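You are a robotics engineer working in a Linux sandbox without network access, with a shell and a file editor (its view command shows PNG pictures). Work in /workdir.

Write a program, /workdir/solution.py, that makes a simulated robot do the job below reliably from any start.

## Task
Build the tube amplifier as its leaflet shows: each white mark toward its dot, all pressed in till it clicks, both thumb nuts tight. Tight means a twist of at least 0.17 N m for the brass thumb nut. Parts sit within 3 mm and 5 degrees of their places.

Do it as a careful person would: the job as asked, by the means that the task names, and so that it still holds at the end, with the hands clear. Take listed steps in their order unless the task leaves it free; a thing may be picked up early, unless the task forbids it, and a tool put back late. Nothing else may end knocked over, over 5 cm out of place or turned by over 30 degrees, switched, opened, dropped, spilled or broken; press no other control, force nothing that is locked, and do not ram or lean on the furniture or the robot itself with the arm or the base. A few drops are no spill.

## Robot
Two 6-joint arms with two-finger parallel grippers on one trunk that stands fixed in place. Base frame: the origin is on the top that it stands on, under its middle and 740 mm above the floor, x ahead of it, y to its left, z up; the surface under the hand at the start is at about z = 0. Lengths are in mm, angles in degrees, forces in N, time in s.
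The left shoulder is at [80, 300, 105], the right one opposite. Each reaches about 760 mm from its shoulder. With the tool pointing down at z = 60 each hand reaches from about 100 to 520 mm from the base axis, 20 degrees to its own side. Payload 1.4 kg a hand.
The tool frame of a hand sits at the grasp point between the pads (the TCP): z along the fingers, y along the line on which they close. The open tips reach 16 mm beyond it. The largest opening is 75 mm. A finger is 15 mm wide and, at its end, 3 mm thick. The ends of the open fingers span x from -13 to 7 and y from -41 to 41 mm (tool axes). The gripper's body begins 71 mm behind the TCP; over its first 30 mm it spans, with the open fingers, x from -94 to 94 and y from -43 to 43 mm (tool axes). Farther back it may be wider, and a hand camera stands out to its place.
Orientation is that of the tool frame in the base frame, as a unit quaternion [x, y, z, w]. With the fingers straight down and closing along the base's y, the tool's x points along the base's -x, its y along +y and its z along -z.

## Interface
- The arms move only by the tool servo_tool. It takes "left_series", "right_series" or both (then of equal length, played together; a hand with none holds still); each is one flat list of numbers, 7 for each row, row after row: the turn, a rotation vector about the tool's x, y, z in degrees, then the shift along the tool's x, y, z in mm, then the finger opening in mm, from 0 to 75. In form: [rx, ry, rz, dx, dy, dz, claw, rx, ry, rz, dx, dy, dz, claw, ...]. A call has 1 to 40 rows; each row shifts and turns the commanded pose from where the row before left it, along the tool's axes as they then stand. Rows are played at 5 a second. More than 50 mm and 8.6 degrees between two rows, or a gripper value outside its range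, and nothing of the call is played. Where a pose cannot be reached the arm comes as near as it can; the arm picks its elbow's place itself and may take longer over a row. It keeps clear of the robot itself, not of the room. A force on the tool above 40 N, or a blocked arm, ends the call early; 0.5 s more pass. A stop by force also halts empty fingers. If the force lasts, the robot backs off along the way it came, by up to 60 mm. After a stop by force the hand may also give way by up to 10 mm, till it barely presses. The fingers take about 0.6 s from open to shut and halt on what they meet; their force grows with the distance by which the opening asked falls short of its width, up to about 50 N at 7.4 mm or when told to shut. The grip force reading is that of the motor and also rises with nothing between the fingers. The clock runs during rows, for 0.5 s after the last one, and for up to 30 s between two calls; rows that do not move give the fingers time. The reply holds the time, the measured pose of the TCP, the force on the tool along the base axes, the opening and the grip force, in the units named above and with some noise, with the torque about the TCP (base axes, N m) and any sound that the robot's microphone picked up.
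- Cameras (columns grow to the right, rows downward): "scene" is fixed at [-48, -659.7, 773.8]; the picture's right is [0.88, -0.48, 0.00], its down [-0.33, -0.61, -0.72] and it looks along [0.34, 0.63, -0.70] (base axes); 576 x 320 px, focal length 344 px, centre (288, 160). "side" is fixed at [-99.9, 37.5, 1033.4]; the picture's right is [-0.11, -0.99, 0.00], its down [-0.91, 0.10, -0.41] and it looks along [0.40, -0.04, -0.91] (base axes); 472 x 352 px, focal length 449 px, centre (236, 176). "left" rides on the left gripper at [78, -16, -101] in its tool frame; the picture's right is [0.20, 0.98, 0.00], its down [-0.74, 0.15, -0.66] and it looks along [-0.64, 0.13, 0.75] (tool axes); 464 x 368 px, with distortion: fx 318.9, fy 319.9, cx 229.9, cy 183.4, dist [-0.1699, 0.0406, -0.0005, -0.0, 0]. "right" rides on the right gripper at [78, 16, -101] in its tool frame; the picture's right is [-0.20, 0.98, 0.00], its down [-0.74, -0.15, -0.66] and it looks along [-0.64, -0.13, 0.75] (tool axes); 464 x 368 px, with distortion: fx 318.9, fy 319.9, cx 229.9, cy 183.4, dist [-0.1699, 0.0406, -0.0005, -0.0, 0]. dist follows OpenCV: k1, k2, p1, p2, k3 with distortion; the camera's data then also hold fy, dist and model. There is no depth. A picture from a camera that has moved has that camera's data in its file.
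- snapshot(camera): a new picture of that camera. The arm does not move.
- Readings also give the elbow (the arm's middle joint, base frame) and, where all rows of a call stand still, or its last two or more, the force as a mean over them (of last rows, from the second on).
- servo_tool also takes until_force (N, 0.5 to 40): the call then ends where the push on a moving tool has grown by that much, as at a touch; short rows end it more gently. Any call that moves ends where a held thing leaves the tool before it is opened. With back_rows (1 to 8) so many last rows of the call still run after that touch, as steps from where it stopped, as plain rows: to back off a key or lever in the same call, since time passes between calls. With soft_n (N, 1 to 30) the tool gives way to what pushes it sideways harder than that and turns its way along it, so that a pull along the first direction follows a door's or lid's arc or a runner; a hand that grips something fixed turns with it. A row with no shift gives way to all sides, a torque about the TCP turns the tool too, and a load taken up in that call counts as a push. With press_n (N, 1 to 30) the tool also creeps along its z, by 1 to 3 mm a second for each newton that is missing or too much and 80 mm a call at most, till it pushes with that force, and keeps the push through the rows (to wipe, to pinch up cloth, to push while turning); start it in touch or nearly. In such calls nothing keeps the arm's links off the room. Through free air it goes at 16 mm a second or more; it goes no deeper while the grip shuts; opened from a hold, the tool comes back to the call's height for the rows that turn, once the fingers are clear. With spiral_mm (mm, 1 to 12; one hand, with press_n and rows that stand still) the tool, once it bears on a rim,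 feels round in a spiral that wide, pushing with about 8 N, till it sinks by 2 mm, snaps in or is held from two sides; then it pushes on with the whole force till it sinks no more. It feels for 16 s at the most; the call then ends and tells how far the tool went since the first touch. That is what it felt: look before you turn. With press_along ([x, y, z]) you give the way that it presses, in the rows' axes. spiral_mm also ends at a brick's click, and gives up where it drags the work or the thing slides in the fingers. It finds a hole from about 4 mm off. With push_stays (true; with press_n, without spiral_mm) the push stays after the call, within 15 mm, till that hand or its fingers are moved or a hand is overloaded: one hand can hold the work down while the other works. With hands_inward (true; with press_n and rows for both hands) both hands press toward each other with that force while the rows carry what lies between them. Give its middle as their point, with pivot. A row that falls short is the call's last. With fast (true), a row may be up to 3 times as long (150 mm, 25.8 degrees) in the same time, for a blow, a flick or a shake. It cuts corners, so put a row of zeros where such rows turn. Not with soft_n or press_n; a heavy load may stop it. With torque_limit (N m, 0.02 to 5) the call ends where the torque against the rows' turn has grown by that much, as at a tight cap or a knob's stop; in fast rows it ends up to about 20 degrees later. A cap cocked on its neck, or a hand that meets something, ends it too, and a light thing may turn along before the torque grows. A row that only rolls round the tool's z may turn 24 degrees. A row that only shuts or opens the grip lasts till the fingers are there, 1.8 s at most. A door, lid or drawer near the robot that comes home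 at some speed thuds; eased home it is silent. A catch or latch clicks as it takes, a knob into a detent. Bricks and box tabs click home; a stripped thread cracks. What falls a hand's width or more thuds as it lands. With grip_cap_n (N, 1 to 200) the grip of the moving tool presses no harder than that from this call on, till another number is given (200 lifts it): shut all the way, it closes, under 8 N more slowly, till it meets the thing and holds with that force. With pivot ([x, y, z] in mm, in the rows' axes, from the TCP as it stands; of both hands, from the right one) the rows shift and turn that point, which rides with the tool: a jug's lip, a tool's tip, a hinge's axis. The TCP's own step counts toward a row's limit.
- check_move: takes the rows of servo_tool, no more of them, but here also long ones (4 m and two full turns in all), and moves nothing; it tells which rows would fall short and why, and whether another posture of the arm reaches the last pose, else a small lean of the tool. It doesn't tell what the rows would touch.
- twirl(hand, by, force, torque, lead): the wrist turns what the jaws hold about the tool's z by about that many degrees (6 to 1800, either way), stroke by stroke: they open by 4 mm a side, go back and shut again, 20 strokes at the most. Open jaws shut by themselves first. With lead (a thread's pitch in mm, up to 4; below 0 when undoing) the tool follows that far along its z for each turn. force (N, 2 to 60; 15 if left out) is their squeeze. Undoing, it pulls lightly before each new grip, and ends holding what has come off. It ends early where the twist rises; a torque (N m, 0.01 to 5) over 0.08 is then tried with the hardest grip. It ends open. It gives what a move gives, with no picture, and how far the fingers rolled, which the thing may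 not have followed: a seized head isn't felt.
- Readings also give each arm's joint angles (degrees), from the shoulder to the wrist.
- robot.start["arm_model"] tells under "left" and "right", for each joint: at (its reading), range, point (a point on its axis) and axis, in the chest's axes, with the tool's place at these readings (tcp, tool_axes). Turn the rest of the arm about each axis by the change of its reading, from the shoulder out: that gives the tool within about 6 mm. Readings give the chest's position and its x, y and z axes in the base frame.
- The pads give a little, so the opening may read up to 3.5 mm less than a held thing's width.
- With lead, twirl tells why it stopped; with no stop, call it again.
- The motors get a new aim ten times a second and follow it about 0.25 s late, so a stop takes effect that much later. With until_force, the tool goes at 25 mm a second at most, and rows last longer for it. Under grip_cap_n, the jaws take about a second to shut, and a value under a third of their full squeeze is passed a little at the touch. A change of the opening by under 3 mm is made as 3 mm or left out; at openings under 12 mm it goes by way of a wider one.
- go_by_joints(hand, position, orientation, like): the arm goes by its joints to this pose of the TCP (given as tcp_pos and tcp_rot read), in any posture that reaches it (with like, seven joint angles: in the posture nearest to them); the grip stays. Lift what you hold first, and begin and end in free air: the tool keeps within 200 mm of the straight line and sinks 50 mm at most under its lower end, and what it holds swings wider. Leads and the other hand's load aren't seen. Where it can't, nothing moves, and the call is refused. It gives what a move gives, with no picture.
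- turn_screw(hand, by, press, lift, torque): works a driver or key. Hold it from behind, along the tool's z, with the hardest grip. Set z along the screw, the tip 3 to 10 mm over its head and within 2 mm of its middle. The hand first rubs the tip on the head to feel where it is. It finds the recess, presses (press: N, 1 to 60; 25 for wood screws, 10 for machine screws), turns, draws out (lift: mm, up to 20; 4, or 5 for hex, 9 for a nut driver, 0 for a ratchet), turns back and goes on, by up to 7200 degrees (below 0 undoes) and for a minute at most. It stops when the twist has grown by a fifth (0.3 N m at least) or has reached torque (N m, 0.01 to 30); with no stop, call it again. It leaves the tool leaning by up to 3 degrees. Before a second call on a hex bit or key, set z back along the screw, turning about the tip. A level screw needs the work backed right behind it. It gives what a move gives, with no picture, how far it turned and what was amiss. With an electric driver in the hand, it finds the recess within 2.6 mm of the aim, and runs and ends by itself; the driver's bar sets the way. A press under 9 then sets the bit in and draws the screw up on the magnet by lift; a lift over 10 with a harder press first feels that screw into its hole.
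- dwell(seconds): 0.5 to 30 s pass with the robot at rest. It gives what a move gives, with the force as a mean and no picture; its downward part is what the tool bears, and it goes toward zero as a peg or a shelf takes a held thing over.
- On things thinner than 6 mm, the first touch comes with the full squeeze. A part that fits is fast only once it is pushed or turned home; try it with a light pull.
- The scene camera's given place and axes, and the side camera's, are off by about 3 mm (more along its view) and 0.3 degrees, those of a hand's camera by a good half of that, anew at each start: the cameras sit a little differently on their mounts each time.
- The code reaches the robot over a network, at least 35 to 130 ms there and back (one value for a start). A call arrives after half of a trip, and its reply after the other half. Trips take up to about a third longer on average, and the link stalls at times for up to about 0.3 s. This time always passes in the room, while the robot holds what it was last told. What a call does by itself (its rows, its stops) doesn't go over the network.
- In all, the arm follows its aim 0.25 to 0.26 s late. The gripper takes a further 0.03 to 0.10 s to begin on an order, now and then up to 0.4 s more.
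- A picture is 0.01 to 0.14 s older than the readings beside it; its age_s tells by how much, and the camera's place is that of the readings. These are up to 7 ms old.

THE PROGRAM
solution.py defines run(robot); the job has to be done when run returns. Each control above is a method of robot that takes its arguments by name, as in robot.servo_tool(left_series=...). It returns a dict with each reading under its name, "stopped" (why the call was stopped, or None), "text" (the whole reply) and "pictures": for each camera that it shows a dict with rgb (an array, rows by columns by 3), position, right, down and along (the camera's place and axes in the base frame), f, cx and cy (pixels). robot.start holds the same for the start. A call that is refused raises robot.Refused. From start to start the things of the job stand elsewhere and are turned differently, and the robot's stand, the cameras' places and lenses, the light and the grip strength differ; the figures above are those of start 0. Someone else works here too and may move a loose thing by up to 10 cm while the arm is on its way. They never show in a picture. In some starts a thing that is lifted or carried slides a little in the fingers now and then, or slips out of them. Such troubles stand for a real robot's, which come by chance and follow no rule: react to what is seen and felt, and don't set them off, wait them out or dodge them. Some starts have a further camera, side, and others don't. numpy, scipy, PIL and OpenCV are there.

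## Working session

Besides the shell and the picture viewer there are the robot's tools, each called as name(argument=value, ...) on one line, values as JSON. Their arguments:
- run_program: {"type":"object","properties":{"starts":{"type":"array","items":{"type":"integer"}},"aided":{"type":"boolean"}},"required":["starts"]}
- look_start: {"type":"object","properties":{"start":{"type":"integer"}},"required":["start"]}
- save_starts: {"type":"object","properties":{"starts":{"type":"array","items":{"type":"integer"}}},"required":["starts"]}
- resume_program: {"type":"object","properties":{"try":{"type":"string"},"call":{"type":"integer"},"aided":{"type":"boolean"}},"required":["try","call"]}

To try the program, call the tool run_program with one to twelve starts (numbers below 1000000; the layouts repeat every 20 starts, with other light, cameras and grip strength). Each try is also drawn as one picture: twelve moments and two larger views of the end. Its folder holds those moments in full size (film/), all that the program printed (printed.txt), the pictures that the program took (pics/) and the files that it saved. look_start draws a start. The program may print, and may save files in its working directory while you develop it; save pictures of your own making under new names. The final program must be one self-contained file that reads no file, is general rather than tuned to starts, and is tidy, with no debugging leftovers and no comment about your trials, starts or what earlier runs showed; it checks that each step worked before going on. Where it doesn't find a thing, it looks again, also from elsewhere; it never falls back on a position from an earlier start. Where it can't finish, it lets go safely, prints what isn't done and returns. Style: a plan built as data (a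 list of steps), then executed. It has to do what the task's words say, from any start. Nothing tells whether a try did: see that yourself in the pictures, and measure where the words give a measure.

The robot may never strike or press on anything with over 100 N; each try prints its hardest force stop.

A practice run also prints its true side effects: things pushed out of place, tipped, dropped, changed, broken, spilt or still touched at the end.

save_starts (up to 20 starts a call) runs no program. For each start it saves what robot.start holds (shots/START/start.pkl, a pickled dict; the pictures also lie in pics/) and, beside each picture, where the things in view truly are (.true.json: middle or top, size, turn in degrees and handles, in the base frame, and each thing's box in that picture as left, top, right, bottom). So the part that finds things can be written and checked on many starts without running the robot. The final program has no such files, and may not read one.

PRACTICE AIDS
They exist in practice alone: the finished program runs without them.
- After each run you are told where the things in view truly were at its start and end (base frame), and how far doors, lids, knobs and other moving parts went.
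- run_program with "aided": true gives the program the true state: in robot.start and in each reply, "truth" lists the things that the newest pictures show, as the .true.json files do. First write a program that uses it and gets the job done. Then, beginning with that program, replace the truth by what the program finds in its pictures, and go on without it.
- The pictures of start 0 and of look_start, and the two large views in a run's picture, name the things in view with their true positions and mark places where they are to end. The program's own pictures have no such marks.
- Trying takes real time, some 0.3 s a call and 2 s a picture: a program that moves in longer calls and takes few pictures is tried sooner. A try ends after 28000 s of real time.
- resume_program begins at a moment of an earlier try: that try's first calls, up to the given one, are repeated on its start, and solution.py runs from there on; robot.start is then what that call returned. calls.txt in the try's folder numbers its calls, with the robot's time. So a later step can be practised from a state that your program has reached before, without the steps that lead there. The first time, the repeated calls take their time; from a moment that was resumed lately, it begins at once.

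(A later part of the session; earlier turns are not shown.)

```bash
cd /workdir; cat src/e_search.py src/g_bench.py
```

```text
# ---------------------------------------------------------------- finding parts in a picture

# Colours as ranges of hue, saturation and value.
PAINTS = {"green": ((70, 175), (0.17, 1), (0, 1)), "blue": ((200, 255), (0.33, 1), (0, 1)),
          "red": ((-18, 18), (0.6, 1), (0, 1)), "brass": ((28, 60), (0.55, 1), (0, 1)),
          "black": ((-60, 300), (0, 1), (0, 0.18)), "dark": ((-60, 300), (0, 1), (0, 0.28)),
          "grey": ((-60, 300), (0, 0.36), (0, 1)), "slate": ((-60, 300), (0, 0.4), (0, 0.4))}


def paint_map(view, paint):
    hsv = cv2.cvtColor(view.image / 255, cv2.COLOR_RGB2HSV)
    hsv[..., 0] = (hsv[..., 0] + 60) % 360 - 60
    low, high = np.array(PAINTS[paint]).T
    return ((hsv >= low) & (hsv <= high)).all(2)


def edge_maps(view):
    """For eight directions, how clearly an edge runs that way near each pixel."""
    dx, dy = (cv2.Sobel(view.image, -1, *order) / 8 for order in ((1, 0), (0, 1)))
    level, maps = 1.5 + 0.03 * view.image.mean(2), []
    for angle in np.radians(np.arange(8) * 22.5):
        across = np.linalg.norm(dy * np.cos(angle) - dx * np.sin(angle), axis=2)
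        along = np.linalg.norm(dx * np.cos(angle) + dy * np.sin(angle), axis=2)
        clear = np.clip((across - 1.2 * along) / level - 0.3, 0, 1)
        maps.append(cv2.dilate(clear.astype(np.float32), np.ones((3, 3), np.uint8)))
    return np.stack(maps, -1)


def facing(view, places, points):
    """Points, given for an eye toward -x, turned toward the camera at each of the places."""
    away = (places - view.eye)[:, :2] @ [1, 1j]
    flat = (away / np.abs(away))[:, None] * (points[:, :2] @ [1, 1j])
    return places[:, None] + np.stack([flat.real, flat.imag, 0 * flat.real + points[:, 2]], -1)


def painted(view, kind, places):
    """At which of the places the kind's colours show."""
    fits = np.ones(len(places), bool)
    for paint, radius, height in kind.paints if len(places) else ():
        front = arc(UP * height, radius, 180, 60, radius / 3)[:, :3]
        pixels = view.pixels(facing(view, places, front))
        seen = view.shows(pixels)
        fits &= (lookup(view.kept(paint_map, paint), pixels) & seen).sum(1) > 0.45 * seen.sum(1)
    return fits


def matches(view, points, onward, pillars=()):
    """How well each row of outline points, which runs toward onward, lies on edges."""
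    pixels = view.pixels(points)
    ways = np.rint(np.angle((view.pixels(onward) - pixels) @ [1, 1j]) * 8 / np.pi).astype(int) % 8
    seen = view.shows(pixels) & ~hidden(view.eye, points, pillars)
    match = np.take_along_axis(lookup(view.kept(edge_maps), pixels), ways[..., None], -1)[..., 0]
    return (match * seen).sum(1) / (seen.sum(1) + 0.3 * (~seen).sum(1))


def likely_poses(view, kind, centre, reach, pillars, count):
    """The upright poses on a centre's level at which the kind's body best matches the picture."""
    places = centre + grid((-reach, reach), (-reach, reach), (0, 0), spacing=2.5)
    places = places[view.shows(view.pixels(places + UP * kind.height / 2))]
    places = places[~hidden(view.eye, places + UP * 0.7 * kind.height, pillars)]
    places = places[painted(view, kind, places)]
    if not len(places):
        return []

    def rate(shape, spin=np.eye(3)):
        points, onward = (facing(view, places, (shape[:, :3] + step * shape[:, 3:]) @ spin.T)
                          for step in (0, 0.5))
        return matches(view, points, onward, pillars)

    if kind.holes:
        places = places[np.argsort(-rate(arc(UP * kind.height, kind.holes[0][1])))[:40]]
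    found = []
    for yaw in range(180) if kind.length else range(0, 90, 9) if kind.square else [0]:
        spin = turn(UP * yaw)
        scores = rate(kind.body(spin.T @ [-180, 0, 200], 5.0), spin)
        found += [(scores[i], places[i], bearing(places[i] - view.eye) + yaw)
                  for i in np.argsort(-scores)[:300] if scores[i] > 0.4]
    poses = []
    for _, place, yaw in sorted(found, key=lambda entry: -entry[0]):
        if len(poses) < count and all(np.linalg.norm(place - pose[:3, 3]) > 7 for pose in poses):
            poses.append(upright(place, yaw))
    return poses


def turn_to_mark(view, kind, pose, pillars=()):
    """The pose turned so that the white mark lies where the picture shows one; or None."""
    lines = []
    if kind.stripe:
        x, low, high = kind.stripe
        lines.append(np.linspace((x, 0, low + 3), (x, 0, high - 3), 8))
    if kind.pointer:
        start, end, _ = kind.pointer
        lines.append(np.linspace((start + 3, 0, kind.height), (end - 2, 0, kind.height), 5))
    best, found = 0.25, None
    for yaw in range(0, 360, 90 if kind.square else 3):
        turned = pose @ upright((0, 0, 0), yaw)
        front = carry(inverse(turned), view.eye)
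        contrasts = []
        for line in lines:
            if line[0, 2] < kind.height and front[0] > 2 * line[0, 0] - 0.3 * abs(front[1]):
                continue
            points = carry(turned, [line + (0, aside, 0) for aside in (0, -4.5, 4.5)])
            pixels = view.pixels(points)
            white = view.colours(pixels).min(2) + 12
            seen = (view.shows(pixels) & ~hidden(view.eye, points, pillars)).all(0)
            if seen.sum() >= 3:
                contrasts.append(np.percentile((1 - white[1:].max(0) / white[0])[seen], 30))
        if contrasts and max(contrasts) > best:
            best, found = max(contrasts), turned
    return found


def fit_part(view, kind, pose, spread, pillars=()):
    """The part near this pose, as the picture has it: first its body, then its mark."""
    fit = fit_outline(view, pose, kind.body, spread, (5, 4, 3, 2), pillars)
    turned = turn_to_mark(view, kind, fit.pose, pillars) if kind.marked else None
    if turned is not None:
        prior = pose @ upright((0, 0, 0), yaw_of(inverse(pose) @ turned))
        fit = fit_outline(view, turned, kind.outline, spread, (3, 2), pillars, prior=prior)
    whole = len(kind.body(carry(inverse(fit.pose), view.eye)))
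    merit = fit.support * min(1.0, fit.count / (0.6 * whole))
    merit -= 0.1 * (kind.marked and turned is None)
    return Part(kind, fit.pose, merit, turned is not None)


def search(view, kind, centre, reach, pillars=(), count=6):
    """The parts of a kind that show near a centre, the surest first."""
    parts = [fit_part(view, kind, pose, [4, 4, 1.5, 0.3, 0.3, 6], pillars)
             for pose in likely_poses(view, kind, centre, reach, pillars, count)]
    return apart(part for part in parts
                 if part.merit > 0.55 and painted(view, kind, part.place[None])[0])


def likely_falls(view, kind, tilt, floor, pillars, count):
    """The poses at a tilt, over points of a floor, at which a part best matches the picture."""
    hued = cv2.blur(view.kept(paint_map, kind.hue).astype(np.float32), (7, 7)) > 0.6
    places, found = floor + UP * kind.resting(tilt), []
    pixels = view.pixels(places)
    places = places[view.shows(pixels) & lookup(hued, pixels)
                    & (np.linalg.norm(places - view.eye, axis=1) < 360)]
    places = places[~hidden(view.eye, places, pillars)]
    for heading in range(0, 360, 6) if len(places) else ():
        pose = toppled(kind, (0, 0, 0), heading, tilt)
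        shape = kind.body(carry(inverse(pose), (-140, 0, 200)), 5.0)
        ends = [carry(pose, shape[:, :3] + step * shape[:, 3:]) for step in (0, 0.5)]
        rough = matches(view, *(facing(view, places, points[::4]) for points in ends))
        best = places[np.argsort(-rough)[:60]]
        scores = matches(view, *(facing(view, best, points) for points in ends), pillars)
        found += [(scores[i], toppled(kind, best[i], bearing(best[i] - view.eye) + heading, tilt))
                  for i in np.argsort(-scores)[:8] if scores[i] > 0.35]
    return distinct([Part(kind, pose, score) for score, pose in found], count)


def distinct(parts, count):
    """The surest few of the parts whose poses differ."""
    kept = []
    for part in sorted(parts, key=lambda part: -part.merit):
        if len(kept) < count and not any(map(part.resembles, kept)):
            kept.append(part)
    return kept


def end_signs(view, kind, pose, pillars):
    """How much a fallen part's pins, or the hole in its top, speak for its lying this way round."""
    eye = carry(inverse(pose), view.eye)
    pins = kind.pin_edges(eye) if kind.pins else []
    if len(pins) > 8:
        ends = (carry(pose, pins[None, :, :3] + step * pins[:, 3:]) for step in (0, 0.5))
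        return (matches(view, *ends, pillars)[0] - 0.45) * len(pins) / 120
    for end, sign in ((UP * kind.height, 1), (np.zeros(3), -1)):
        if kind.vent and sign * unit(eye - end)[2] > 0.25:
            rings = (arc(end, share * kind.vent, spacing=share * 2)[:, :3] for share in (0.65, 1.4))
            hole, lid = (view.colours(view.pixels(carry(pose, ring))).mean(1) + 1 for ring in rings)
            return sign * np.clip(np.percentile(1 - hole / lid, 20) - 0.17, -0.15, 0.15)
    return 0.0


def fit_fallen(view, kind, pose, pillars=(), doubt=1.0):
    """The fallen part near this pose, as the picture has it."""
    middle = frame(UP * kind.height / 2)
    rise = np.r_[middle[:3, 3], 0, 0, 0]
    fit = fit_outline(view, pose @ middle, lambda eye: kind.fallen.body(carry(middle, eye)) - rise,
                      doubt * np.array([5, 5, 4, 6, 6, 6]), (7, 5, 4, 3, 2), pillars)
    pose = fit.pose @ inverse(middle)
    eye = carry(inverse(pose), view.eye)
    merit = fit.support * min(1.0, fit.count / (0.6 * len(kind.fallen.body(eye))))
    merit += end_signs(view, kind, pose, pillars)
    for paint, radius, height in kind.fallen.paints:
        pixels = view.pixels(carry(pose, near_rim(eye, UP * height, radius, 60, radius / 3)[:, :3]))
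        seen = view.shows(pixels)
        if (lookup(view.kept(paint_map, paint), pixels) & seen).sum() < 0.3 * seen.sum():
            merit -= 0.3
    return Part(kind, toppled(kind, fit.pose[:3, 3], bearing(pose[:3, 2]), tilt_of(pose)), merit)


def confirm_fallen(views, part, pillars):
    """A fallen part as all the views that could show it have it; its merit is their sum."""
    kind = part.kind
    views = [view for view in views if np.linalg.norm(view.eye - part.middle) < 400
             and share_in_view(view, part, pillars) > 0.6]
    views = sorted(views, key=lambda view: np.linalg.norm(view.eye - part.middle))[:7]
    for doubt in (1.0, 0.7, 0.4):
        seen = [fit_fallen(view, kind, part.pose, pillars, doubt) for view in views]
        good = [other for other in seen if other.merit > 0.45]
        if not good:
            return replace(part, merit=0.0)
        axis = unit(np.mean([other.pose[:3, 2] for other in good], 0))
        pose = toppled(kind, np.mean([other.middle for other in good], 0), bearing(axis),
                       np.degrees(np.arccos(axis[2])))
        part = Part(kind, pose, sum(max(-0.15, other.merit - 0.45) for other in seen))
    return part


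def search_fallen(views, kind, floor, pillars):
    """The parts of a kind that these views show lying on a floor, the surest first."""
    tilts = [(90, 6)] + [(50, 3), (32, 2)] * bool(kind.spigot)
    guesses = [fit_fallen(view, kind, guess.pose, pillars)
               for view, (tilt, count) in itertools.product(views, tilts)
               for guess in likely_falls(view, kind.fallen, tilt, floor, pillars, count)]
    parts = [confirm_fallen(views, part, pillars)
             for part in distinct([guess for guess in guesses if guess.merit > 0.45], 10)]
    parts += [confirm_fallen(views, part.reversed, pillars) for part in distinct(parts, 4)]
    return distinct([part for part in parts if part.lying], 8)


def share_in_view(view, part, pillars):
    """How much of a part's outline the view can show."""
    points = carry(part.pose, part.model.body(carry(inverse(part.pose), view.eye))[:, :3])
    return (view.shows(view.pixels(points)) & ~hidden(view.eye, points, pillars)).mean()


def apart(parts):
    """The surest of some parts of a kind, so that no two are in one place."""
    kept = []
    for part in sorted(parts, key=lambda part: -part.merit):
        if all(np.linalg.norm((part.middle - other.middle)[:2]) > 1.4 * part.kind.radius
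               for other in kept):
            kept.append(part)
    return kept


# ---------------------------------------------------------------- what is on the bench

# Places in the chassis' frame (y to the arm's own side), yaws and leans of calibrating looks.
CALIBRATING_LOOKS = [((-95, 20, 110), 0, 10), ((-55, 10, 105), -50, 14), ((-30, 20, 110), 20, 20),
                     ((-115, 100, 90), -30, 4), ((-125, 200, 130), -45, 10),
                     ((-60, 245, 110), -65, 18)]
# Places in the chassis' frame at which the arms look for parts, with the headings of these looks,
# and further ones for lost parts.
SURVEY_SPOTS = [(-30, 340, 0), (-10, 330, -35), (-10, 250, -35), (-50, 260, 0), (-140, 220, 0),
                (-150, 40, 0)]
FURTHER_SPOTS = [(-250, 90, 0), (-210, 190, -20), (0, 80, 0), (60, 430, 20)]


class Bench:
    """The arms, and what is known of the chassis and the parts."""

    def __init__(self, robot):
        self.link = Link(robot)
        self.arms = {hand: Arm(self.link, hand) for hand in HANDS}
        self.chassis, self.parts = None, []
        # The parts as they were first seen, and those that have since gone astray.
        self.layout, self.missed = [], []
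        self.doubted = False
        self.asides = itertools.cycle((0, 30, -20, 15, -40, 50))

    def on_chassis(self, x, y, z=0.0):
        return self.chassis @ upright((x, y, z))

    def from_chassis(self, place):
        return carry(inverse(self.chassis), place)

    def standing(self, *ignored):
        held = [arm.part for arm in self.arms.values()]
        return [part for part in self.parts if part not in ignored and part not in held]

    def loose(self, kind):
        return [part for part in self.parts if part.kind is kind and not part.fitted]

    def beneath(self, pose):
        return [part for part in self.standing()
                if np.linalg.norm((part.place - pose[:3, 3])[:2]) < 12]

    def lacking(self, kind):
        return KIT[kind] - sum(part.kind is kind for part in self.parts)

    def things(self, *ignored):
        """The robot, the chassis, the stand behind it and the parts, as obstacles."""
        spot = self.on_chassis
        blocks = [block(frame((-170, 0, 0)), 500, half=(200, 150)), block(np.eye(4), 70, 55),
                  *(block(frame(arm.base), 110, 50) for arm in self.arms.values()),
                  block(spot(-2, 0), DECK_Z + 4, half=(97, 173)),
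                  block(spot(400, 0), 500, half=(210, 2000))]
        for places, radius, top in ((SOCKETS, SOCKET_R, SOCKET_Z), (COLLARS, COLLAR_R, COLLAR_Z),
                                    (SHAFTS, SHAFT_R, SHAFT_Z), (POSTS, POST_R, POST_Z),
                                    (POSTS, STUD_R, STUD_Z)):
            blocks += [block(spot(*place), DECK_Z + top, radius) for place in places]
        rests = [block(part.pose @ frame((0, y, 0)), BAR.stands, half=(30, 4))
                 for part in self.layout if part.kind is BAR for y in (-100, 100)]
        return blocks + rests + [part.block for part in self.standing(*ignored)]

    def racks(self):
        holes = [part.place for part in self.layout if part.kind.racked]
        holes = self.from_chassis(np.reshape(holes, (-1, 3)))
        sides = [holes[holes[:, 1] * side > 0, :2] for side in (-1, 1)]
        return [block(self.on_chassis(*(side.min(0) + side.max(0)) / 2), RACK_Z,
                      half=np.ptp(side, axis=0) / 2 + 31) for side in sides if len(side)]

    def supports(self):
        """The table, the mat and the racks."""
        return [block(np.eye(4), 0.0, half=(2000, 2000)),
                block(self.on_chassis(-43, 0), MAT_Z, half=(149, 420))] + self.racks()

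    def ground(self, places):
        """The points that lie beneath places, on the supports or on the chassis' sockets."""
        deck = block(self.on_chassis(-2, 0), DECK_Z + 8, half=(95, 171))
        aside, top = beside(places, self.supports() + [deck])
        return np.c_[places[:, :2], ((aside <= 0) * top).max(0)]

    def blocks(self, *ignored):
        """All that a hand has to keep clear of on its way, also the parts not found yet."""
        unseen = [kind.stands + kind.height + 5 for kind in filter(self.lacking, KINDS)]
        floor = block(np.eye(4), max(unseen, default=MAT_Z), half=(2000, 2000))
        return self.things(*ignored) + self.racks() + [floor]

    def pillars(self, *ignored):
        """All that may hide something."""
        solids = [((0, y), 92, 0, DECK_Z - 2) for y in (-78, -26, 26, 78)]
        solids += [((x, y), 30, 0, DECK_Z - 2) for x in (-64, 60) for y in (-140, 140)]
        solids += [(post, POST_R - 1, DECK_Z, DECK_Z + POST_Z) for post in POSTS]
        return ([(*self.on_chassis(*place)[:2, 3], *size) for place, *size in solids]
                + [part.pillar for part in self.standing(*ignored)])

    def travel(self, arm, goal, *ignored):
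        """Takes a hand, with what it holds, to a pose by a free way."""
        if goal is None:
            raise Trouble("a place is out of the %s arm's reach" % arm.name)
        arm.move(*route(arm, goal, hand_and_load(arm), self.blocks(*ignored)), rest=1)
        if arm.lag > 15:
            say('NOTE astray', arm.name, gap(arm.reading, arm.aim), arm.read('contact_force'))
            if np.linalg.norm(arm.read("contact_force")) > 14:
                raise Stopped("something is in the %s hand's way" % arm.name)
            arm.aim = arm.reading
            arm.move(goal, rest=1)

    def draw_back(self, arm, rise):
        """Lifts a hand, leaning it more where it has to, or by less where it can't."""
        pose = arm.pose
        places = [pose[:3, 3] + UP * rise * share for share in (1.0, 0.7, 0.4, 0.2)]
        up = within_reach(arm, places, yaw_of(pose), lean_of(pose), (5.0, 2.0))
        if up is not None:
            arm.move(up, step=8, rest=1)

    def park(self, arm):
        if not arm.parked and self.chassis is not None:
            self.travel(arm, within_reach(arm, [arm.rest], 0, 12))

    def give_room(self, arm):
        for other in self.arms.values():
            if other is not arm:
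                self.park(other)

    def arm_at(self, place):
        return self.arms["left" if self.from_chassis(place)[1] > 0 else "right"]

    def outlook(self, arm, point, heading, distance):
        """A free pose from which the camera sees a point, from about this heading and distance."""
        blocks, points, choices = self.blocks(), hand_points(arm, arm.OPEN), []
        for aside, lean, further, lower in itertools.product(
                range(-90, 91, 15), range(0, 33, 8), (-30, 0, 30, 60, 100), (-8, 0, 7)):
            sight = turn([0, lower - 25, 0]) @ [0, 0.08 * arm.side, 1] * (distance + further)
            pose = tool_pose((0, 0, 0), heading + aside, lean)
            pose = shifted(pose, point - carry(pose, arm.lens[:3, 3] + sight))
            cost = abs(aside) + abs(further) / 2 + lean / 2 + 3 * abs(lower)
            choices.append((cost, len(choices), pose))
        return next((pose for _, _, pose in sorted(choices) if arm.chain.reaches(pose, 4.0)
                     and room_for(arm, pose, points, blocks) > 18), None)

    def looks(self, arm, points, aside=0.0):
        """Views of those points that an arm can find a place to look at."""
        self.give_room(arm)
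        for point in points:
            pose = self.outlook(arm, point, yaw_of(self.chassis) + aside, 250)
            if pose is not None:
                arm.claw = arm.OPEN
                self.travel(arm, pose)
                yield arm.look()

    def first_sight(self, arm):
        """Looks round from high up till the chassis shows."""
        for y, yaw in ((50, -10), (150, -25), (-40, 0), (220, 0), (100, 15)):
            pose = within_reach(arm, [(245, arm.side * y, 220)], arm.side * yaw, 12)
            if pose is not None:
                arm.move(pose, rest=1)
                view = arm.look()
                fit = find_chassis(view)
                if fit:
                    return view, inverse(view.pose) @ fit.pose
        raise Trouble("the chassis is not to be seen")

    def calibrate(self):
        """Finds the chassis, and learns from it how each arm's readings err."""
        for arm in self.arms.values():
            if self.chassis is None:
                way = (within_reach(arm, [place], 0, lean)
                       for place, lean in ((arm.pose[:3, 3] + (-25, 0, 50), 8), (arm.rest, 12)))
                arm.move(*(pose for pose in way if pose is not None))
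            self.park(arm)
        sightings = []
        for arm in self.arms.values():
            sightings.append(self.first_sight(arm))
            for (x, y, z), yaw, lean in CALIBRATING_LOOKS:
                self.chassis, _ = calibrate(self.arms, sightings)
                pose = within_reach(arm, [self.on_chassis(x, arm.side * y, z)[:3, 3]],
                                    yaw_of(self.chassis) + arm.side * yaw, lean)
                if pose is None:
                    continue
                self.travel(arm, pose)
                view = arm.look()
                fit = find_chassis(view) or track_chassis(view, self.chassis, 3.0)
                if fit:
                    sightings.append((view, inverse(view.pose) @ fit.pose))
            self.park(arm)
        self.chassis, agreeing = calibrate(self.arms, sightings)
        say(self.chassis[:3, 3], yaw_of(self.chassis), agreeing, *[a.chain.errors for a in self.arms.values()])
        if min(map(agreeing.count, HANDS)) < 4:
            raise Trouble("the views of the chassis do not agree")

    def follow_chassis(self):
        """Looks for the chassis anew, and takes it and all that is fitted to be where it shows."""
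        for arm in self.arms.values():
            for view in self.looks(arm, [self.on_chassis(-30, 20 * arm.side)[:3, 3]]):
                fit = track_chassis(view, self.chassis, 2.0, self.pillars()) or find_chassis(view)
                if fit:
                    moved = upright([*fit.pose[:2, 3], DECK_Z], yaw_of(fit.pose))
                    say('NOTE chassis', gap(self.chassis, moved))
                    for part in self.parts:
                        if part.fitted:
                            part.pose = moved @ inverse(self.chassis) @ part.pose
                    self.chassis = moved
                    return

    def is_free(self, part):
        """Whether a part could be here, given all else that is known."""
        kind, middle = part.kind, part.middle[None]
        underside = middle[0, 2] - (kind.girth if part.lying else kind.height / 2)
        aside, top = beside(middle, self.things(part))
        return (underside < self.ground(middle)[0, 2] + 32
                and not ((aside < 0.6 * kind.girth) & (top > underside + 8)).any())

    def standing_in(self, views, kind, level, near, spread):
        """The parts of a kind, other than the known ones, that these views show on a level."""
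        seen, known = [], [part.pillar for part in self.standing() if part.kind is kind]
        for view in views:
            centre = view.at_height(view.centre * [1, 0.65], level) if near is None else near
            reach = 240 if near is None else 130
            found = search(view, kind, np.r_[centre[:2], level], reach, self.pillars())
            seen += [part for part in found if self.is_free(part)
                     and not hidden(view.eye, 1.3 * part.middle - 0.3 * view.eye, known)]
        return [replace(part, merit=sum(other.merit - 0.45 for other in seen
                                        if np.linalg.norm(other.place - part.place) < spread))
                for part in apart(seen)]

    def lying_in(self, views, kind, near):
        """The parts of a kind that these views show lying."""
        places = carry(self.chassis, grid((-330, 175), (-540, 540), (0, 0), spacing=2.5))
        if near is not None:
            places = places[np.linalg.norm((places - near)[:, :2], axis=1) < 200]
        return filter(self.is_free, search_fallen(views, kind, self.ground(places), self.pillars()))

    def look_closely(self, part):
        """A fallen part as close looks from three sides have it; None if it does not show."""
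        along = part.heading - yaw_of(self.chassis)
        views = [view for aside in (0, 50, -50) for view in self.looks(
            self.arm_at(part.middle), [part.middle], wrap(2 * (along + aside)) / 2)]
        seen = [confirm_fallen(views, guess, self.pillars(part)) for guess in (part, part.reversed)]
        say('NOTE fallen', part.kind.name, len(views), [(other.middle.round().tolist(), round(bearing(other.pose[:3, 2])), round(tilt_of(other.pose)), round(float(other.merit), 2)) for other in [part] + seen])
        seen = max(seen, key=lambda other: other.merit)
        return seen if seen.lying and seen.merit > 0.17 * len(views) else None

    def take_stock(self, views, kind, anyhow, near=None):
        """Adds the lacking parts of a kind that these views show as laid out, or else anyhow."""
        found = [replace(part, merit=part.merit - 0.1 * (level != kind.stands))
                 for level in (kind.levels if anyhow else [kind.stands])
                 for part in self.standing_in(views, kind, level, near, 4 if anyhow else 7)]
        if anyhow and kind is not BAR:
            found += [replace(part, merit=part.merit - 0.35)
                      for part in self.lying_in(views, kind, near)]
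        found = sorted(apart(found), key=lambda part: -part.merit - 0.35 * part.lying)
        say('  stock', kind.name, [(part.middle.round().tolist(), round(tilt_of(part.pose)), round(float(part.merit), 2)) for part in found[:4]])
        for part in found[:self.lacking(kind) + 3]:
            if self.lacking(kind) and part.merit > (-0.34 if part.lying else 0.2):
                self.parts += filter(None, [self.look_closely(part) if part.lying else part])

    def survey(self):
        """Looks over the bench, from one side after the other, while any part is lacking."""
        for _ in range(3):
            if not any(map(self.lacking, KINDS)):
                break
            aside, again, views = next(self.asides), bool(self.parts), []
            for arm in self.arms.values():
                for x, y, heading in SURVEY_SPOTS + FURTHER_SPOTS * again:
                    spot = self.on_chassis(x, arm.side * y, -30)[:3, 3]
                    views += self.looks(arm, [spot], arm.side * (heading + aside))
            for kind in filter(self.lacking, KINDS):
                self.take_stock(views, kind, again)
            say('NOTE survey', aside, [kind.name for kind in filter(self.lacking, KINDS)])
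        if not self.layout:
            self.layout = [replace(part) for part in self.parts
                           if abs(part.place[2] - part.kind.stands) < 6 and not part.lying]

    def miss(self, part):
        """Notes that a part is not where it was."""
        self.parts.remove(part)
        self.missed.append(part)

    def gather(self):
        """Looks for the parts that have gone astray: round where they were, then everywhere."""
        while self.missed:
            part, views = self.missed[-1], []
            for shift, aside in (((0, 0), 25), ((-50, 0), -25), ((30, 60), 0), ((30, -60), 0)):
                if self.lacking(part.kind):
                    point = np.r_[part.place[:2] + shift, RACK_Z]
                    views += self.looks(self.arm_at(part.place), [point], aside)
                    if len(views) > 1:
                        self.take_stock(views, part.kind, True, part.place)
            say('NOTE gathered', part.kind.name, part.place, self.lacking(part.kind), self.parts[-1].place)
            self.missed.pop()
        self.survey()
```

```bash
cd /workdir; sed -n 1,330p src/h_hands.py
```

```text
# ---------------------------------------------------------------- taking and fitting parts

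# The point between the pads through which a held part's axis runs, and the finger tips' low edge.
PAD, TIP = np.array([1.0, 0.0, 8.0]), np.array([7.0, 0.0, 16.0])
# Shifts (toward the rear, to the left) and turns with which a part that does not go in is tried.
TRIES = [(0, 0, 0), (0, 0, 0), (1.5, 0, 0), (-1.5, 0, 0), (0, 1.3, 2), (0, -1.3, -2), (3, 0, 2),
         (-3, 0, -2), (1.8, 1.5, -3), (-1.8, -1.5, 3), (1.8, -1.5, 0), (-1.8, 1.5, 0)]
# The forces in N with which a part is pressed till it clicks.
FORCES = (14, 18, 22, 26, 30, 34, 38)
# Places in the chassis' frame where a part may be set down for a new grasp.
STAGES = [(-150, 0, 0), (-150, 45, 0), (-150, -45, 0), (-230, 50, 0), (-230, -50, 0),
          *((x, y, 0) for x in (-90, -150) for y in (230, -230, 300, -300))]


@dataclass(frozen=True)
class Slot:
    """Where a part belongs, in the chassis' frame."""
    kind: Kind
    place: tuple
    seat: float                     # the height of the part when it is home
    rim: float                      # how much higher it stands when it is caught on the rim
    over: float = 0.0               # how much higher still it has to come in
    clicks: bool = True

    def __str__(self):
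        side = "left " if self.place[1] > 0 else "right " if self.place[1] < 0 else "middle "
        return side * (KIT[self.kind] > 1) + self.kind.name


@dataclass
class Way:
    """How a part is to be carried: the hand's pose in the part's frame, and where the part ends."""
    cost: float
    arm: Arm = None
    part: Part = None
    grasp: np.ndarray = None
    goal: np.ndarray = None


def grasp_of(kind, yaw, lean):
    """A hand's pose in the frame of the part that it holds."""
    return tool_pose(UP * kind.grip, yaw, lean) @ frame(-PAD)


def squared_up(kind, hold):
    """A part's pose in the hand once the pads have centred it."""
    axis = hold[:3, 2] * [1, 0, 1]
    rotation = turn(np.degrees(np.cross(hold[:3, 2], axis / np.linalg.norm(axis)))) @ hold[:3, :3]
    if kind.square:
        rotation = rotation @ turn(UP * ((bearing(rotation[1]) + 45) % 90 - 45))
    middle = carry(hold, UP * kind.grip) * [1, 0, 1]
    return frame(middle - rotation[:, 2] * kind.grip, rotation)


def fit_held(view, kind, hold, pillars=()):
    """A held part as the picture has it, near the pose that it had in the hand."""
    pose, across = view.tool @ hold, view.tool[:3, 1]
    axes = np.array([np.cross(across, pose[:3, 2]), across, pose[:3, 2]])
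    swing = np.radians(np.cross(np.eye(3), pose[:3, 2] * kind.grip)).T
    spread = np.array([1.2, 2.0, 1.2, 0.5, 1.2, 1.0 if kind.square else 3.0])
    whiten = np.block([[axes, axes @ swing], [np.zeros((3, 3)), axes]]) / spread[:, None]
    depth = np.r_[unit(pose[:3, 3] - view.eye), 0, 0, 0] / (0.025 * kind.height)
    return fit_part(view, kind.lifted, pose, np.vstack([whiten, depth]), pillars)


def slid_holds(view, kind, hold, count=5):
    """The likeliest poses in the hand of a part that has slid and swung between the pads."""
    shape = kind.lifted.body(carry(inverse(view.tool @ hold), view.eye), 4.0)
    slides = grid((-15, 15), (0, 0), (-15, 24), spacing=1.0)
    middle, found = frame(carry(hold, UP * kind.grip)), []
    unlikely = 0.02 * np.abs(slides @ hold[:3, :2]).sum(1) + 0.002 * np.abs(slides @ hold[:3, 2])
    for swing in range(-30, 31, 3):
        swung = nudged(middle, np.array([0, 0, 0, 0, swing, 0])) @ inverse(middle) @ hold
        ends = (carry(swung, shape[:, :3] + step * shape[:, 3:]) for step in (0, 0.5))
        points, onward = (carry(view.tool, end + slides[:, None]) for end in ends)
        doubts = unlikely + 0.003 * abs(swing)
        scores = matches(view, points, onward) - doubts
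        best = scores.argmax()
        found.append((scores[best], shifted(swung, slides[best]), doubts[best]))
    return [entry[1:] for entry in sorted(found, key=lambda entry: -entry[0])[:count]]


class Hands(Bench):
    """Takes parts and sets them down."""

    def __init__(self, robot, slots):
        super().__init__(robot)
        self.slots = slots
        # The grasp that was last attempted, and the poses at which a hand has had trouble.
        self.attempted, self.shunned = np.eye(4), []

    def part_in(self, slot):
        return next((part for part in self.beneath(self.on_chassis(*slot.place))
                     if part.kind is slot.kind and part.fitted), None)

    def parts_for(self, slot):
        """The loose parts, from the one that has the slot's rank from right to left on."""
        rank = sum(other.kind is slot.kind and other.place[1] < slot.place[1]
                   and not self.part_in(other) for other in self.slots)
        parts = sorted(self.loose(slot.kind), key=lambda part: self.from_chassis(part.place)[1])
        if self.lacking(slot.kind):
            raise Trouble("a %s is not to be found" % slot.kind.name)
        return sorted(parts, key=lambda part: abs(parts.index(part) - rank))

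    def awkwardness(self, arm, pose, opening, rise, blocks):
        """How awkward it is for a hand to be at this pose, and to come and go from above."""
        x, y, _ = self.from_chassis(pose[:3, 3])
        if (y * arm.side < (-90 if x > -110 else -160) or not arm.chain.reaches(pose, 4.0)
                or not arm.chain.reaches(shifted(pose, UP * rise))):
            return np.inf
        room = room_for(arm, pose, hand_points(arm, opening), blocks)
        shun = sum(np.exp(-np.sum((gap(pose, other) / np.repeat([50, 15], 3)) ** 2))
                   for other in self.shunned)
        return np.inf if room < 3 else 0.25 * max(0.0, 12.0 - room) ** 2 + 4 * shun

    def strain(self, arm, pose, point):
        """How far the wrist is wound by pressing down at a point."""
        joints = arm.chain.joints_for(pose)
        wound = arm.chain.wound(joints, point - pose[:3, 3], -35.0 * UP)
        return np.linalg.norm(wound[3:]) if arm.chain.margin(joints + wound) > 1 else np.inf

    def askew(self, pose):
        return wrap(yaw_of(pose) - yaw_of(self.chassis))

    def choose_grasp(self, arm, part, home, rise, least_lean=6):
        """The easiest way for an arm to bring a part to a pose, coming in from rise above it."""
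        kind, blocks = part.kind, self.things(part, *self.beneath(home)) + self.racks()
        spin = 0.0 if kind.marked else -self.askew(part.pose)
        start, best = upright(part.place, yaw_of(part.pose) + spin), Way(np.inf)
        yaws = np.arange(-180, 180, 90 if kind.square else 10)
        for lean in range(least_lean, 46, 4):
            takes, gives = np.full((2, len(yaws)), np.inf)
            for (costs, pose, up), (i, yaw) in itertools.product(
                    ((takes, start, 35), (gives, home, rise)), enumerate(yaws)):
                hand = pose @ grasp_of(kind, yaw, lean)
                aside = abs(self.askew(hand))
                if aside < 99:
                    costs[i] = (((aside / 40) ** 2 + bool(kind.stripe) * (aside / 30) ** 4) / 2
                                + self.awkwardness(arm, hand, kind.width + 16, up, blocks))
                if costs is gives and np.isfinite(costs[i]):
                    costs[i] += self.strain(arm, hand, home[:3, 3])
            for (i, take), (j, give) in itertools.product(enumerate(takes), enumerate(gives)):
                if (i == j or not kind.marked) and take + give < best.cost:
                    best = Way(take + give, arm, part, grasp_of(kind, yaws[i] + spin, lean),
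                               home @ upright((0, 0, 0), yaws[j] - yaws[i] - spin))
        return best

    def best_way(self, part, *goal):
        ways = (self.choose_grasp(arm, part, *goal) for arm in self.arms.values())
        return min(ways, key=lambda way: way.cost)

    def stages(self, part):
        """The free poses at which a part can be stood, with its mark turned more to the front."""
        kind, others = part.kind, self.things(part)
        places = [other.place for other in self.layout if other.kind is kind and kind.racked]
        places += list(self.ground(carry(self.chassis, STAGES)) + UP * kind.spigot)
        places = [place for place in places
                  if beside(place[None], others)[0].min() > kind.radius + 8]
        return [upright(place, yaw_of(self.chassis) + share * self.askew(part.pose))
                for share in ((0, 0.5) if kind.marked else (0,)) for place in places]

    def restage(self, part, *goal):
        """Moves a part to a place from which a hand can bring it to its goal."""
        for stage in self.stages(part):
            way, pose = self.best_way(part, stage, 30), part.pose
            if way.arm:
                part.pose = way.goal
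                onward, part.pose = self.best_way(part, *goal), pose
                if onward.arm:
                    self.pick(way)
                    self.set_down(way.arm, way.goal)
                    return
        raise Trouble("there is no way to hold the %s" % part.kind.name)

    def open_poses(self, part, tilt):
        """Poses at a tilt, on the mat or on the table between the arms, for which there is room."""
        kind, blocks, poses = part.kind, self.things(part) + self.racks(), []
        mat = grid((-180, 60), (-390, 390), (0, 0), spacing=30)
        table = grid((-250, -220), (-150, 150), (0, 0), spacing=30)
        places = carry(self.chassis, np.vstack([mat, table]))
        for place, heading in itertools.product(self.ground(places), range(0, 360, 30)):
            pose = toppled(kind, place, heading, tilt)
            hull = carry(pose, kind.hull())
            levels = self.ground(hull)[:, 2]
            if levels.max() == levels.min() <= MAT_Z and beside(hull, blocks)[0].min() > 8:
                rise = kind.girth if tilt > 45 else place[2] - hull[:, 2].min()
                poses.append(shifted(pose, UP * rise))
        return poses

    def handy(self, part, pose):
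        """Whether a hand could take a part that stood at a pose's place."""
        kind, blocks = part.kind, self.things(part)
        hand = upright(pose[:3, 3], yaw_of(self.chassis)) @ grasp_of(kind, 0, 14)
        return any(self.awkwardness(arm, hand, kind.width + 16, 35, blocks) < 10
                   for arm in self.arms.values())

    def cramp(self, arm, pose, kind, blocks):
        """How awkward a pose is for a hand that comes close to the ground."""
        if not -39 < lean_of(pose) < 69 or abs(self.askew(pose)) > 140:
            return np.inf
        opening = kind.width + 16
        points = hand_points(arm, opening)
        sag = 0.05 * np.linalg.norm((points - TIP)[:, [0, 2]], axis=1, keepdims=True)
        if clearance(carry(pose, points) - UP * sag, self.supports()) < 1:
            return np.inf
        cost = self.awkwardness(arm, pose, opening, 35, blocks)
        if np.isfinite(cost):
            cost += np.sum(((arm.chain.solve(pose) - arm.chain.home) / 50) ** 2)
            cost += 10 * (not arm.chain.reaches(pose, 10.0))
        return cost

    def fallen_grasps(self, part, pose, leans, alongs=(0,)):
        """The ways to take a part from where it would lie, with the hand at these leans."""
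        kind, blocks, ways = part.kind, self.things(part), []
        for arm, side, lean, along in itertools.product(self.arms.values(), (1, -1), leans, alongs):
            grasp = grasp_of(kind, 90 - 90 * side, lean + side * tilt_of(pose))
            grasp = frame((min(0.0, kind.girth - 12.5), 0, along)) @ grasp
            cost = self.cramp(arm, pose @ grasp, kind, blocks) + abs(along) / 2
            ways.append(Way(cost, arm, part, grasp))
        return sorted((way for way in ways if np.isfinite(way.cost)), key=lambda way: way.cost)

    def easiest(self, ways, goals):
        """The easiest of the ways, carried on to one of the goals, which come with their costs."""
        best = Way(np.inf)
        for way in ways:
            blocks = self.things(way.part)
            for cost, goal in goals:
                cost += way.cost
                if cost < best.cost:
                    cost += self.cramp(way.arm, goal @ way.grasp, way.part.kind, blocks)
                    best = replace(way, cost=cost, goal=goal) if cost < best.cost else best
        return best

    def way_up(self, part):
        """The way to stand a fallen part up; or else to lay it so that there is one."""
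        ways = self.fallen_grasps(part, part.pose, range(-38, 47, 4), (0, 12, -12))
        if not ways:
            return Way(np.inf)
        tilt = 25.0 * (part.kind.height < 1.6 * part.kind.radius)
        way = self.easiest(ways, [(0, pose) for pose in self.open_poses(part, tilt)
                                  if self.handy(part, pose)])
        return way if way.arm else self.easiest(ways, [
            (onward.cost, bed) for bed in self.open_poses(part, 90)
            for onward in self.fallen_grasps(part, bed, [-34]) if lean_of(onward.grasp) > 0])

    def make_room(self, fallen):
        """The way to take a loose part that stands close to a fallen one elsewhere."""
        def distance(pose):
            return np.linalg.norm(pose[:2, 3] - fallen.middle[:2])

        near = [part for part in self.standing() if distance(part.pose) < 90
                and not (part.fitted or part.lying or part.kind is BAR)]
        for part in sorted(near, key=lambda part: distance(part.pose)):
            ways = (self.best_way(part, stage, 30)
                    for stage in self.stages(part) if distance(stage) > 130)
            way = next((way for way in ways if way.arm), None)
            if way is not None:
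                return way
        raise Trouble("there is no way to hold the fallen %s" % fallen.kind.name)

    def stand_up(self, part):
        """Takes a close look at a fallen part, and stands it up or lays it ready for that."""
        seen = self.look_closely(part)
        if seen is None:
            self.miss(part)
            raise Trouble("the fallen %s is not where it was" % part.kind.name)
        flat = self.ground(seen.middle[None])[0] + UP * part.kind.girth
        level = abs(tilt_of(seen.pose) - 90) < 8 and abs(flat[2] - seen.middle[2]) < 5
        part.pose = toppled(part.kind, flat, seen.heading) if level else seen.pose
        way = self.way_up(part)
        way = way if way.arm else self.make_room(part)
        self.pick(way)
        self.set_down(way.arm, way.goal)
        if way.part is part and tilt_of(way.goal) < 45:
            foot = self.ground(way.goal[None, :3, 3])[0]
            part.pose = upright(foot + UP * part.kind.spigot, yaw_of(way.goal))

    def find_mark(self, part):
        """Looks round a part for its mark; one that does not show is taken to be at its back."""
        for aside in (0, 60, -60):
            for view in self.looks(self.arm_at(part.place), [part.middle], aside):
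                if self.sight_part(view, part, 15) and part.turned:
                    return
        part.pose = upright(part.place, yaw_of(self.chassis) + 180)

    def fetch(self, slot, rise, least_lean=6):
        """Takes a part for a slot, after standing it up, turning or moving it if need be."""
        goal = (self.on_chassis(*slot.place, slot.seat), rise, least_lean)
        for _ in range(10):
            fallen = [part for part in self.standing()
                      if part.lying and (part.kind is slot.kind or part.middle[2] > DECK_Z)]
            if fallen:
                self.stand_up(fallen[0])
                continue
            parts = self.parts_for(slot)
            if slot.kind.marked and not parts[0].turned:
                self.find_mark(parts[0])
            ready = [part for part in parts
                     if not slot.kind.marked or part.turned and abs(self.askew(part.pose)) < 40]
            for part in ready:
                way = self.best_way(part, *goal)
                if way.arm:
                    self.pick(way)
                    return way
            self.restage(parts[0], *goal)
        raise Trouble("no %s can be made ready" % slot.kind.name)

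    def sight_part(self, view, part, reach):
        """Brings a loose part's pose up to date, if it shows within reach of its place."""
        pillars = self.pillars(part)
        if part.lying:
            seen = fit_fallen(view, part.kind, part.pose, pillars, 0.7)
            say('  seen', view.n, round(seen.merit, 2))
            if seen.merit > 0.4:
                middle = view.at_height(view.pixels(seen.middle), part.middle[2])
                part.pose = toppled(part.kind, middle, seen.heading, tilt_of(part.pose))
            return seen.merit > 0.4
        found = (search(view, part.kind, part.place, reach, pillars, 4)
                 or search(view, part.kind.plain, part.place, min(6, reach), pillars, 4))
        for seen in found[:1]:
            spin = 0.0 if seen.turned else yaw_of(part.pose) - yaw_of(seen.pose)
            part.pose = upright(seen.place, yaw_of(seen.pose) + spin)
            part.turned |= seen.turned
            say('  seen', view.n, round(seen.merit, 2))
        return bool(found)

    def check_neighbours(self, view, part):
        """Makes sure that the loose parts that show round this one are where they were."""
        for other in self.standing(part):
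            pillars = self.pillars(other)
```

```bash
cd /workdir; sed -n 330,580p src/h_hands.py
```

```text
            pillars = self.pillars(other)
            if (not other.fitted and not other.lying and other.kind is not BAR
                    and np.linalg.norm(other.place - part.place) < 130
                    and share_in_view(view, other, pillars) >= 0.8
                    and not search(view, other.kind.plain, other.place, 6, pillars, 4)):
                self.miss(other)
                raise Trouble("a %s is not where it was" % other.kind.name)

    def pick(self, way):
        """Takes a part and lifts it clear."""
        arm, part = way.arm, way.part
        kind, planned = part.kind, part.pose
        levels = [planned[2, 3]] if part.lying else kind.levels
        lowest = min(levels, key=lambda level: abs(level - planned[2, 3])) - 2.0

        def over(rise):
            pose = shifted(part.pose, UP * (rise + max(0.0, lowest - part.place[2])))
            return pose @ way.grasp @ frame((0, -arm.middle, 0))

        say(kind.name, arm.name, round(way.cost, 1), 'yaw', round(yaw_of(part.pose @ way.grasp)), round(yaw_of(way.goal @ way.grasp)), 'lean', round(lean_of(way.grasp)), part.place)
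        self.give_room(arm)
        arm.claw, high = min(arm.OPEN, kind.width + 24), over(part.overhang + 25)
        places = [high[:3, 3] - turn(UP * yaw_of(high))[:, 0] * back for back in (30, 15, 0)]
        before = within_reach(arm, places, yaw_of(high), lean_of(high), (5.0, 2.5))
        self.attempted = over(0)
        self.travel(arm, over(35) if before is None else before)
        for rise, reach in ((20, 15), (0, 6)):
            view = arm.look()
            if not self.sight_part(view, part, reach):
                self.miss(part)
                raise Trouble("the %s is not where it was" % kind.name)
            if rise:
                self.check_neighbours(view, part)
            if abs(gap(planned, part.pose)[5]) > 15:
                raise Trouble("the %s is not turned as it was taken to be" % kind.name)
            arm.move(over(rise), step=10, rest=1)
        arm.settle(over(0), 1.2, 3)
        say('  at', gap(planned, part.pose), gap(over(0), arm.pose))
        if np.linalg.norm(gap(arm.pose, over(0))[:3]) > 5:
            raise Trouble("the hand does not get to the %s" % kind.name)
        arm.fingers(0, 4)
        if abs(arm.opening - kind.width) > 3:
            raise Trouble("the fingers missed the %s" % kind.name)
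        arm.part, arm.hold = part, squared_up(kind, inverse(arm.pose) @ part.pose)
        arm.taken = shifted(arm.hold, [0, arm.middle, 0])
        arm.nudge(UP * (kind.depth + 21), step=6)
        self.sight_held(arm, arm.look())
        arm.middle += 0.6 * (carry(arm.hold, UP * kind.grip)[1] - arm.middle)
        shortfall = part.place[2] + kind.depth + 8 - (arm.pose @ arm.hold)[2, 3]
        if shortfall > 0:
            arm.nudge(UP * shortfall, step=6)
        save_state(self, 'picked')

    def sight_held(self, arm, view):
        """Brings the pose of the part in the hand up to date."""
        kind = arm.part.kind if arm.part.turned else arm.part.kind.fallen
        if abs(arm.opening - kind.width) > 3:
            raise Trouble("the %s is lost" % kind.name)
        seen = fit_held(view, kind, arm.taken)
        if seen.merit < 0.7:
            needed = seen.merit + 0.15
            for hold, doubt in slid_holds(view, kind, arm.taken):
                other = fit_held(view, kind, hold)
                if other.merit - doubt > needed:
                    seen, needed = other, other.merit - doubt
                    say('  SLID', gap(arm.taken, inverse(view.tool) @ other.pose))
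                    arm.taken = inverse(view.tool) @ other.pose
        say('  held', view.n, round(seen.merit, 2), gap(arm.taken, inverse(view.tool) @ seen.pose))
        if seen.merit > 0.5:
            arm.hold = inverse(view.tool) @ seen.pose

    def lower(self, arm, home, weight=1.0, rim=np.inf):
        """Lets the held part down in small steps, keeping it over its home, till it bears.

        Well above the rim, a lag is more likely the joints' friction. The hand's aim is left
        by weight below where the hand ends.
        """
        asked = rise = gap(home, arm.pose @ arm.hold)[2]
        while rise - asked < (4.0 if rise < rim + 3 else 8.0) and asked > -1.0:
            miss = gap(arm.pose, shifted(home, UP * rise) @ inverse(arm.hold))
            arm.nudge(0.6 * miss - [0, 0, 2.5, 0, 0, 0], step=2.0)
            asked, rise = asked - 2.5, gap(home, arm.pose @ arm.hold)[2]
            say('  down', round(asked, 1), gap(home, arm.pose @ arm.hold), arm.read('contact_force'))
        arm.nudge(UP * max(0.0, rise - asked - weight))
        return rise

    def let_go(self, arm, pose):
        """Leaves the held part at a pose and draws back."""
        part = arm.part
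        arm.fingers(part.kind.width + 14, 3)
        part.pose, arm.part, arm.hold = pose, None, None
        self.draw_back(arm, part.overhang + 20)

    def set_down(self, arm, pose):
        """Puts the held part down on a free place, or in a hole of its rack."""
        def hand_at(rise):
            return shifted(pose, UP * rise) @ inverse(arm.hold)

        kind = arm.part.kind
        depth = kind.depth
        self.travel(arm, hand_at(depth + 20))
        self.sight_held(arm, arm.look())
        for x, y, _ in TRIES[1:]:
            arm.move(shifted(hand_at(depth + 6), (x, y, 0)), step=6)
            arm.settle(shifted(hand_at(depth + 6), (x, y, 0)), 1.2, 3)
            if self.lower(arm, shifted(pose, (x, y, -5))) < 10 or not kind.racked:
                self.let_go(arm, pose)
                return
        raise Trouble("the %s can't be set down" % kind.name)


class Fitter(Hands):
    """Fits the parts that are plugged or pushed on."""

    def sight_chassis(self, view):
        """How the chassis appears displaced in this view; None where it does not show."""
        covered = [socket for socket in SOCKETS + COLLARS if self.beneath(self.on_chassis(*socket))]
        arm = self.arms[view.hand]
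        held = [Part(arm.part.kind, view.tool @ arm.hold).pillar] if arm.part else []
        fit = track_chassis(view, self.chassis, 1.0, self.pillars() + held, covered)
        say('  chassis', view.n, fit and (fit.count, round(fit.support, 2), gap(self.chassis, fit.pose)))
        return fit and fit.pose @ inverse(self.chassis)

    def confirm_chassis(self, arm):
        """How the chassis appears displaced when it is seen from the front."""
        places = [self.on_chassis(-95, 30 * arm.side, z)[:3, 3] for z in (130, 150, 170)]
        poses = (within_reach(arm, [place], yaw_of(self.chassis), 10) for place in places)
        self.travel(arm, next((pose for pose in poses if pose is not None and clearance(
            carry(pose, hand_and_load(arm)), self.blocks()) > 10), None))
        seen = self.sight_chassis(arm.look())
        say('NOTE confirmed chassis', seen is not None)
        if seen is None:
            self.doubted = True
            raise Trouble("the chassis is not where it was")
        return seen

    def insert(self, arm, slot, home):
        """Steers the held part into its slot, till it rests there. Tells where its home is."""
        def hand_at(rise):
            return shifted(target, UP * rise) @ inverse(arm.hold)

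        def approach():
            high = hand_at(start + 22)
            self.travel(arm, high if arm.chain.reaches(high) else hand_at(start + 10))

        seen, target, start = None, home, slot.rim + slot.over
        approach()
        others = self.things(*self.beneath(home))
        for x, y, yaw in TRIES:
            for rise, within in ((start + 7, 2.5), (start + 4, 1.0)):
                view = arm.look()
                self.sight_held(arm, view)
                now = self.sight_chassis(view)
                if now is None and seen is None:
                    now = self.confirm_chassis(arm)
                    approach()
                seen = seen if now is None else now
                target = nudged(seen @ home, np.array([x, y, 0, 0, 0, yaw]))
                points = carry(hand_at(0), hand_points(arm, slot.kind.width))
                if not arm.chain.reaches(hand_at(0), 0.5) or clearance(points, others) < -1:
                    raise Trouble("the %s does not sit right in the fingers" % slot.kind.name)
                arm.settle(hand_at(rise), within)
            self.lower(arm, target, rim=slot.rim)
            if self.press(arm, target, (6, 10)) < 8 or self.link.heard("snap"):
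                return target
            start = slot.rim
            arm.move(hand_at(start + 6), step=5)
        raise Trouble("the %s does not go in" % slot)

    def press(self, arm, home, forces):
        """Presses straight down, ever harder till a click. Tells how far above home the part is."""
        rest, lever = arm.aim, home[:3, 3] - arm.pose[:3, 3]
        last, sunk, rise = 0, 0.0, gap(home, arm.pose @ arm.hold)[2]

        def push(pushes, pause=0):
            arm.play([arm.chain.loaded(rest, lever, -UP * newtons) for newtons in pushes], pause)

        for force in forces:
            if self.link.heard("snap") or rise < -9:
                break
            try:
                push(np.arange((last if sunk < 5 else 0) + 2, force + 1, 2), 1)
            except Stopped as stop:
                say('  STOP', stop)
                return gap(home, arm.pose @ arm.hold)[2]
            sunk = rise - gap(home, arm.pose @ arm.hold)[2]
            rest, last, rise = shifted(rest, -UP * sunk), force, rise - sunk
            say('  press', force, gap(home, arm.pose @ arm.hold), arm.read('contact_force'), self.link.sounds)
        rest = shifted(rest, UP * 0.08 * last)
        push(np.linspace(last, 0, 5)[1:])
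        return rise

    def sight_seat(self, arm, part):
        """How far above its home a fitted part shows; None where it does not."""
        view = arm.look()
        seen = self.sight_chassis(view)
        home = part.pose if seen is None else seen @ part.pose
        fits = (fit_part(view, part.kind, shifted(home, UP * rise), [1, 1, 2, 1, 1, 3],
                         self.pillars(part)) for rise in (0, 4, 8, 12))
        best = max(fits, key=lambda fit: fit.merit)
        say('  home', view.n, round(best.merit, 2), gap(home, best.pose))
        return gap(home, best.pose)[2] if best.merit > 0.5 else None

    def push_home(self, arm, part, forces):
        """Presses on a fitted part's top with the finger tips, where no grip can slide."""
        top, opening = carry(part.pose, UP * part.kind.height), round(0.4 * part.kind.width)
        others, choices = self.things(part, *self.beneath(part.pose)), []
        for yaw, lean in itertools.product(range(-60, 61, 15), range(6, 46, 6)):
            pose = tool_pose(top, yaw_of(self.chassis) + yaw, lean)
            pose = pose @ frame(-TIP - (0, arm.middle, 0))
            cost = self.awkwardness(arm, pose, opening, 30, others) + (yaw / 40) ** 2
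            if np.isfinite(cost):
                choices.append((cost + self.strain(arm, pose, top), len(choices), pose))
        if not choices:
            raise Trouble("no hand gets on top of the %s" % part.kind.name)
        pose = min(choices)[2]
        self.travel(arm, shifted(pose, UP * 30))
        seen = self.sight_chassis(arm.look())
        home, arm.hold = part.pose if seen is None else seen @ part.pose, inverse(pose) @ part.pose
        arm.fingers(opening)
        arm.settle(shifted(home, UP * 18) @ inverse(arm.hold))
        self.lower(arm, home)
        self.press(arm, home, forces)
        arm.hold = None
        self.draw_back(arm, 25)
        arm.fingers(part.kind.width + 14)

    def fit(self, slot):
        """Brings a part into its slot, and sees to it that it is all the way home."""
        forces = FORCES if slot.clicks else FORCES[:3]
        if not self.part_in(slot):
            way = self.fetch(slot, slot.rim + slot.over + 12)
            self.link.sounds.clear()
            self.press(way.arm, self.insert(way.arm, slot, way.goal), forces)
            say('RESULT', slot, self.link.sounds)
            way.part.fitted = True
            self.let_go(way.arm, way.goal)
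        part = self.part_in(slot)
        arm = min(self.arms.values(), key=lambda arm: np.linalg.norm(arm.pose[:3, 3] - part.place))
        for pushes in range(3):
            if self.link.heard("snap"):
                return
            rise = self.sight_seat(arm, part)
            if rise is not None and rise < 2.2 and (pushes == 2 or not slot.clicks):
                return
            if pushes < 2:
                say('NOTE push home', slot, rise)
                self.push_home(arm, part, (6, 10, *forces))
        raise Trouble("the %s is not home" % slot)
```

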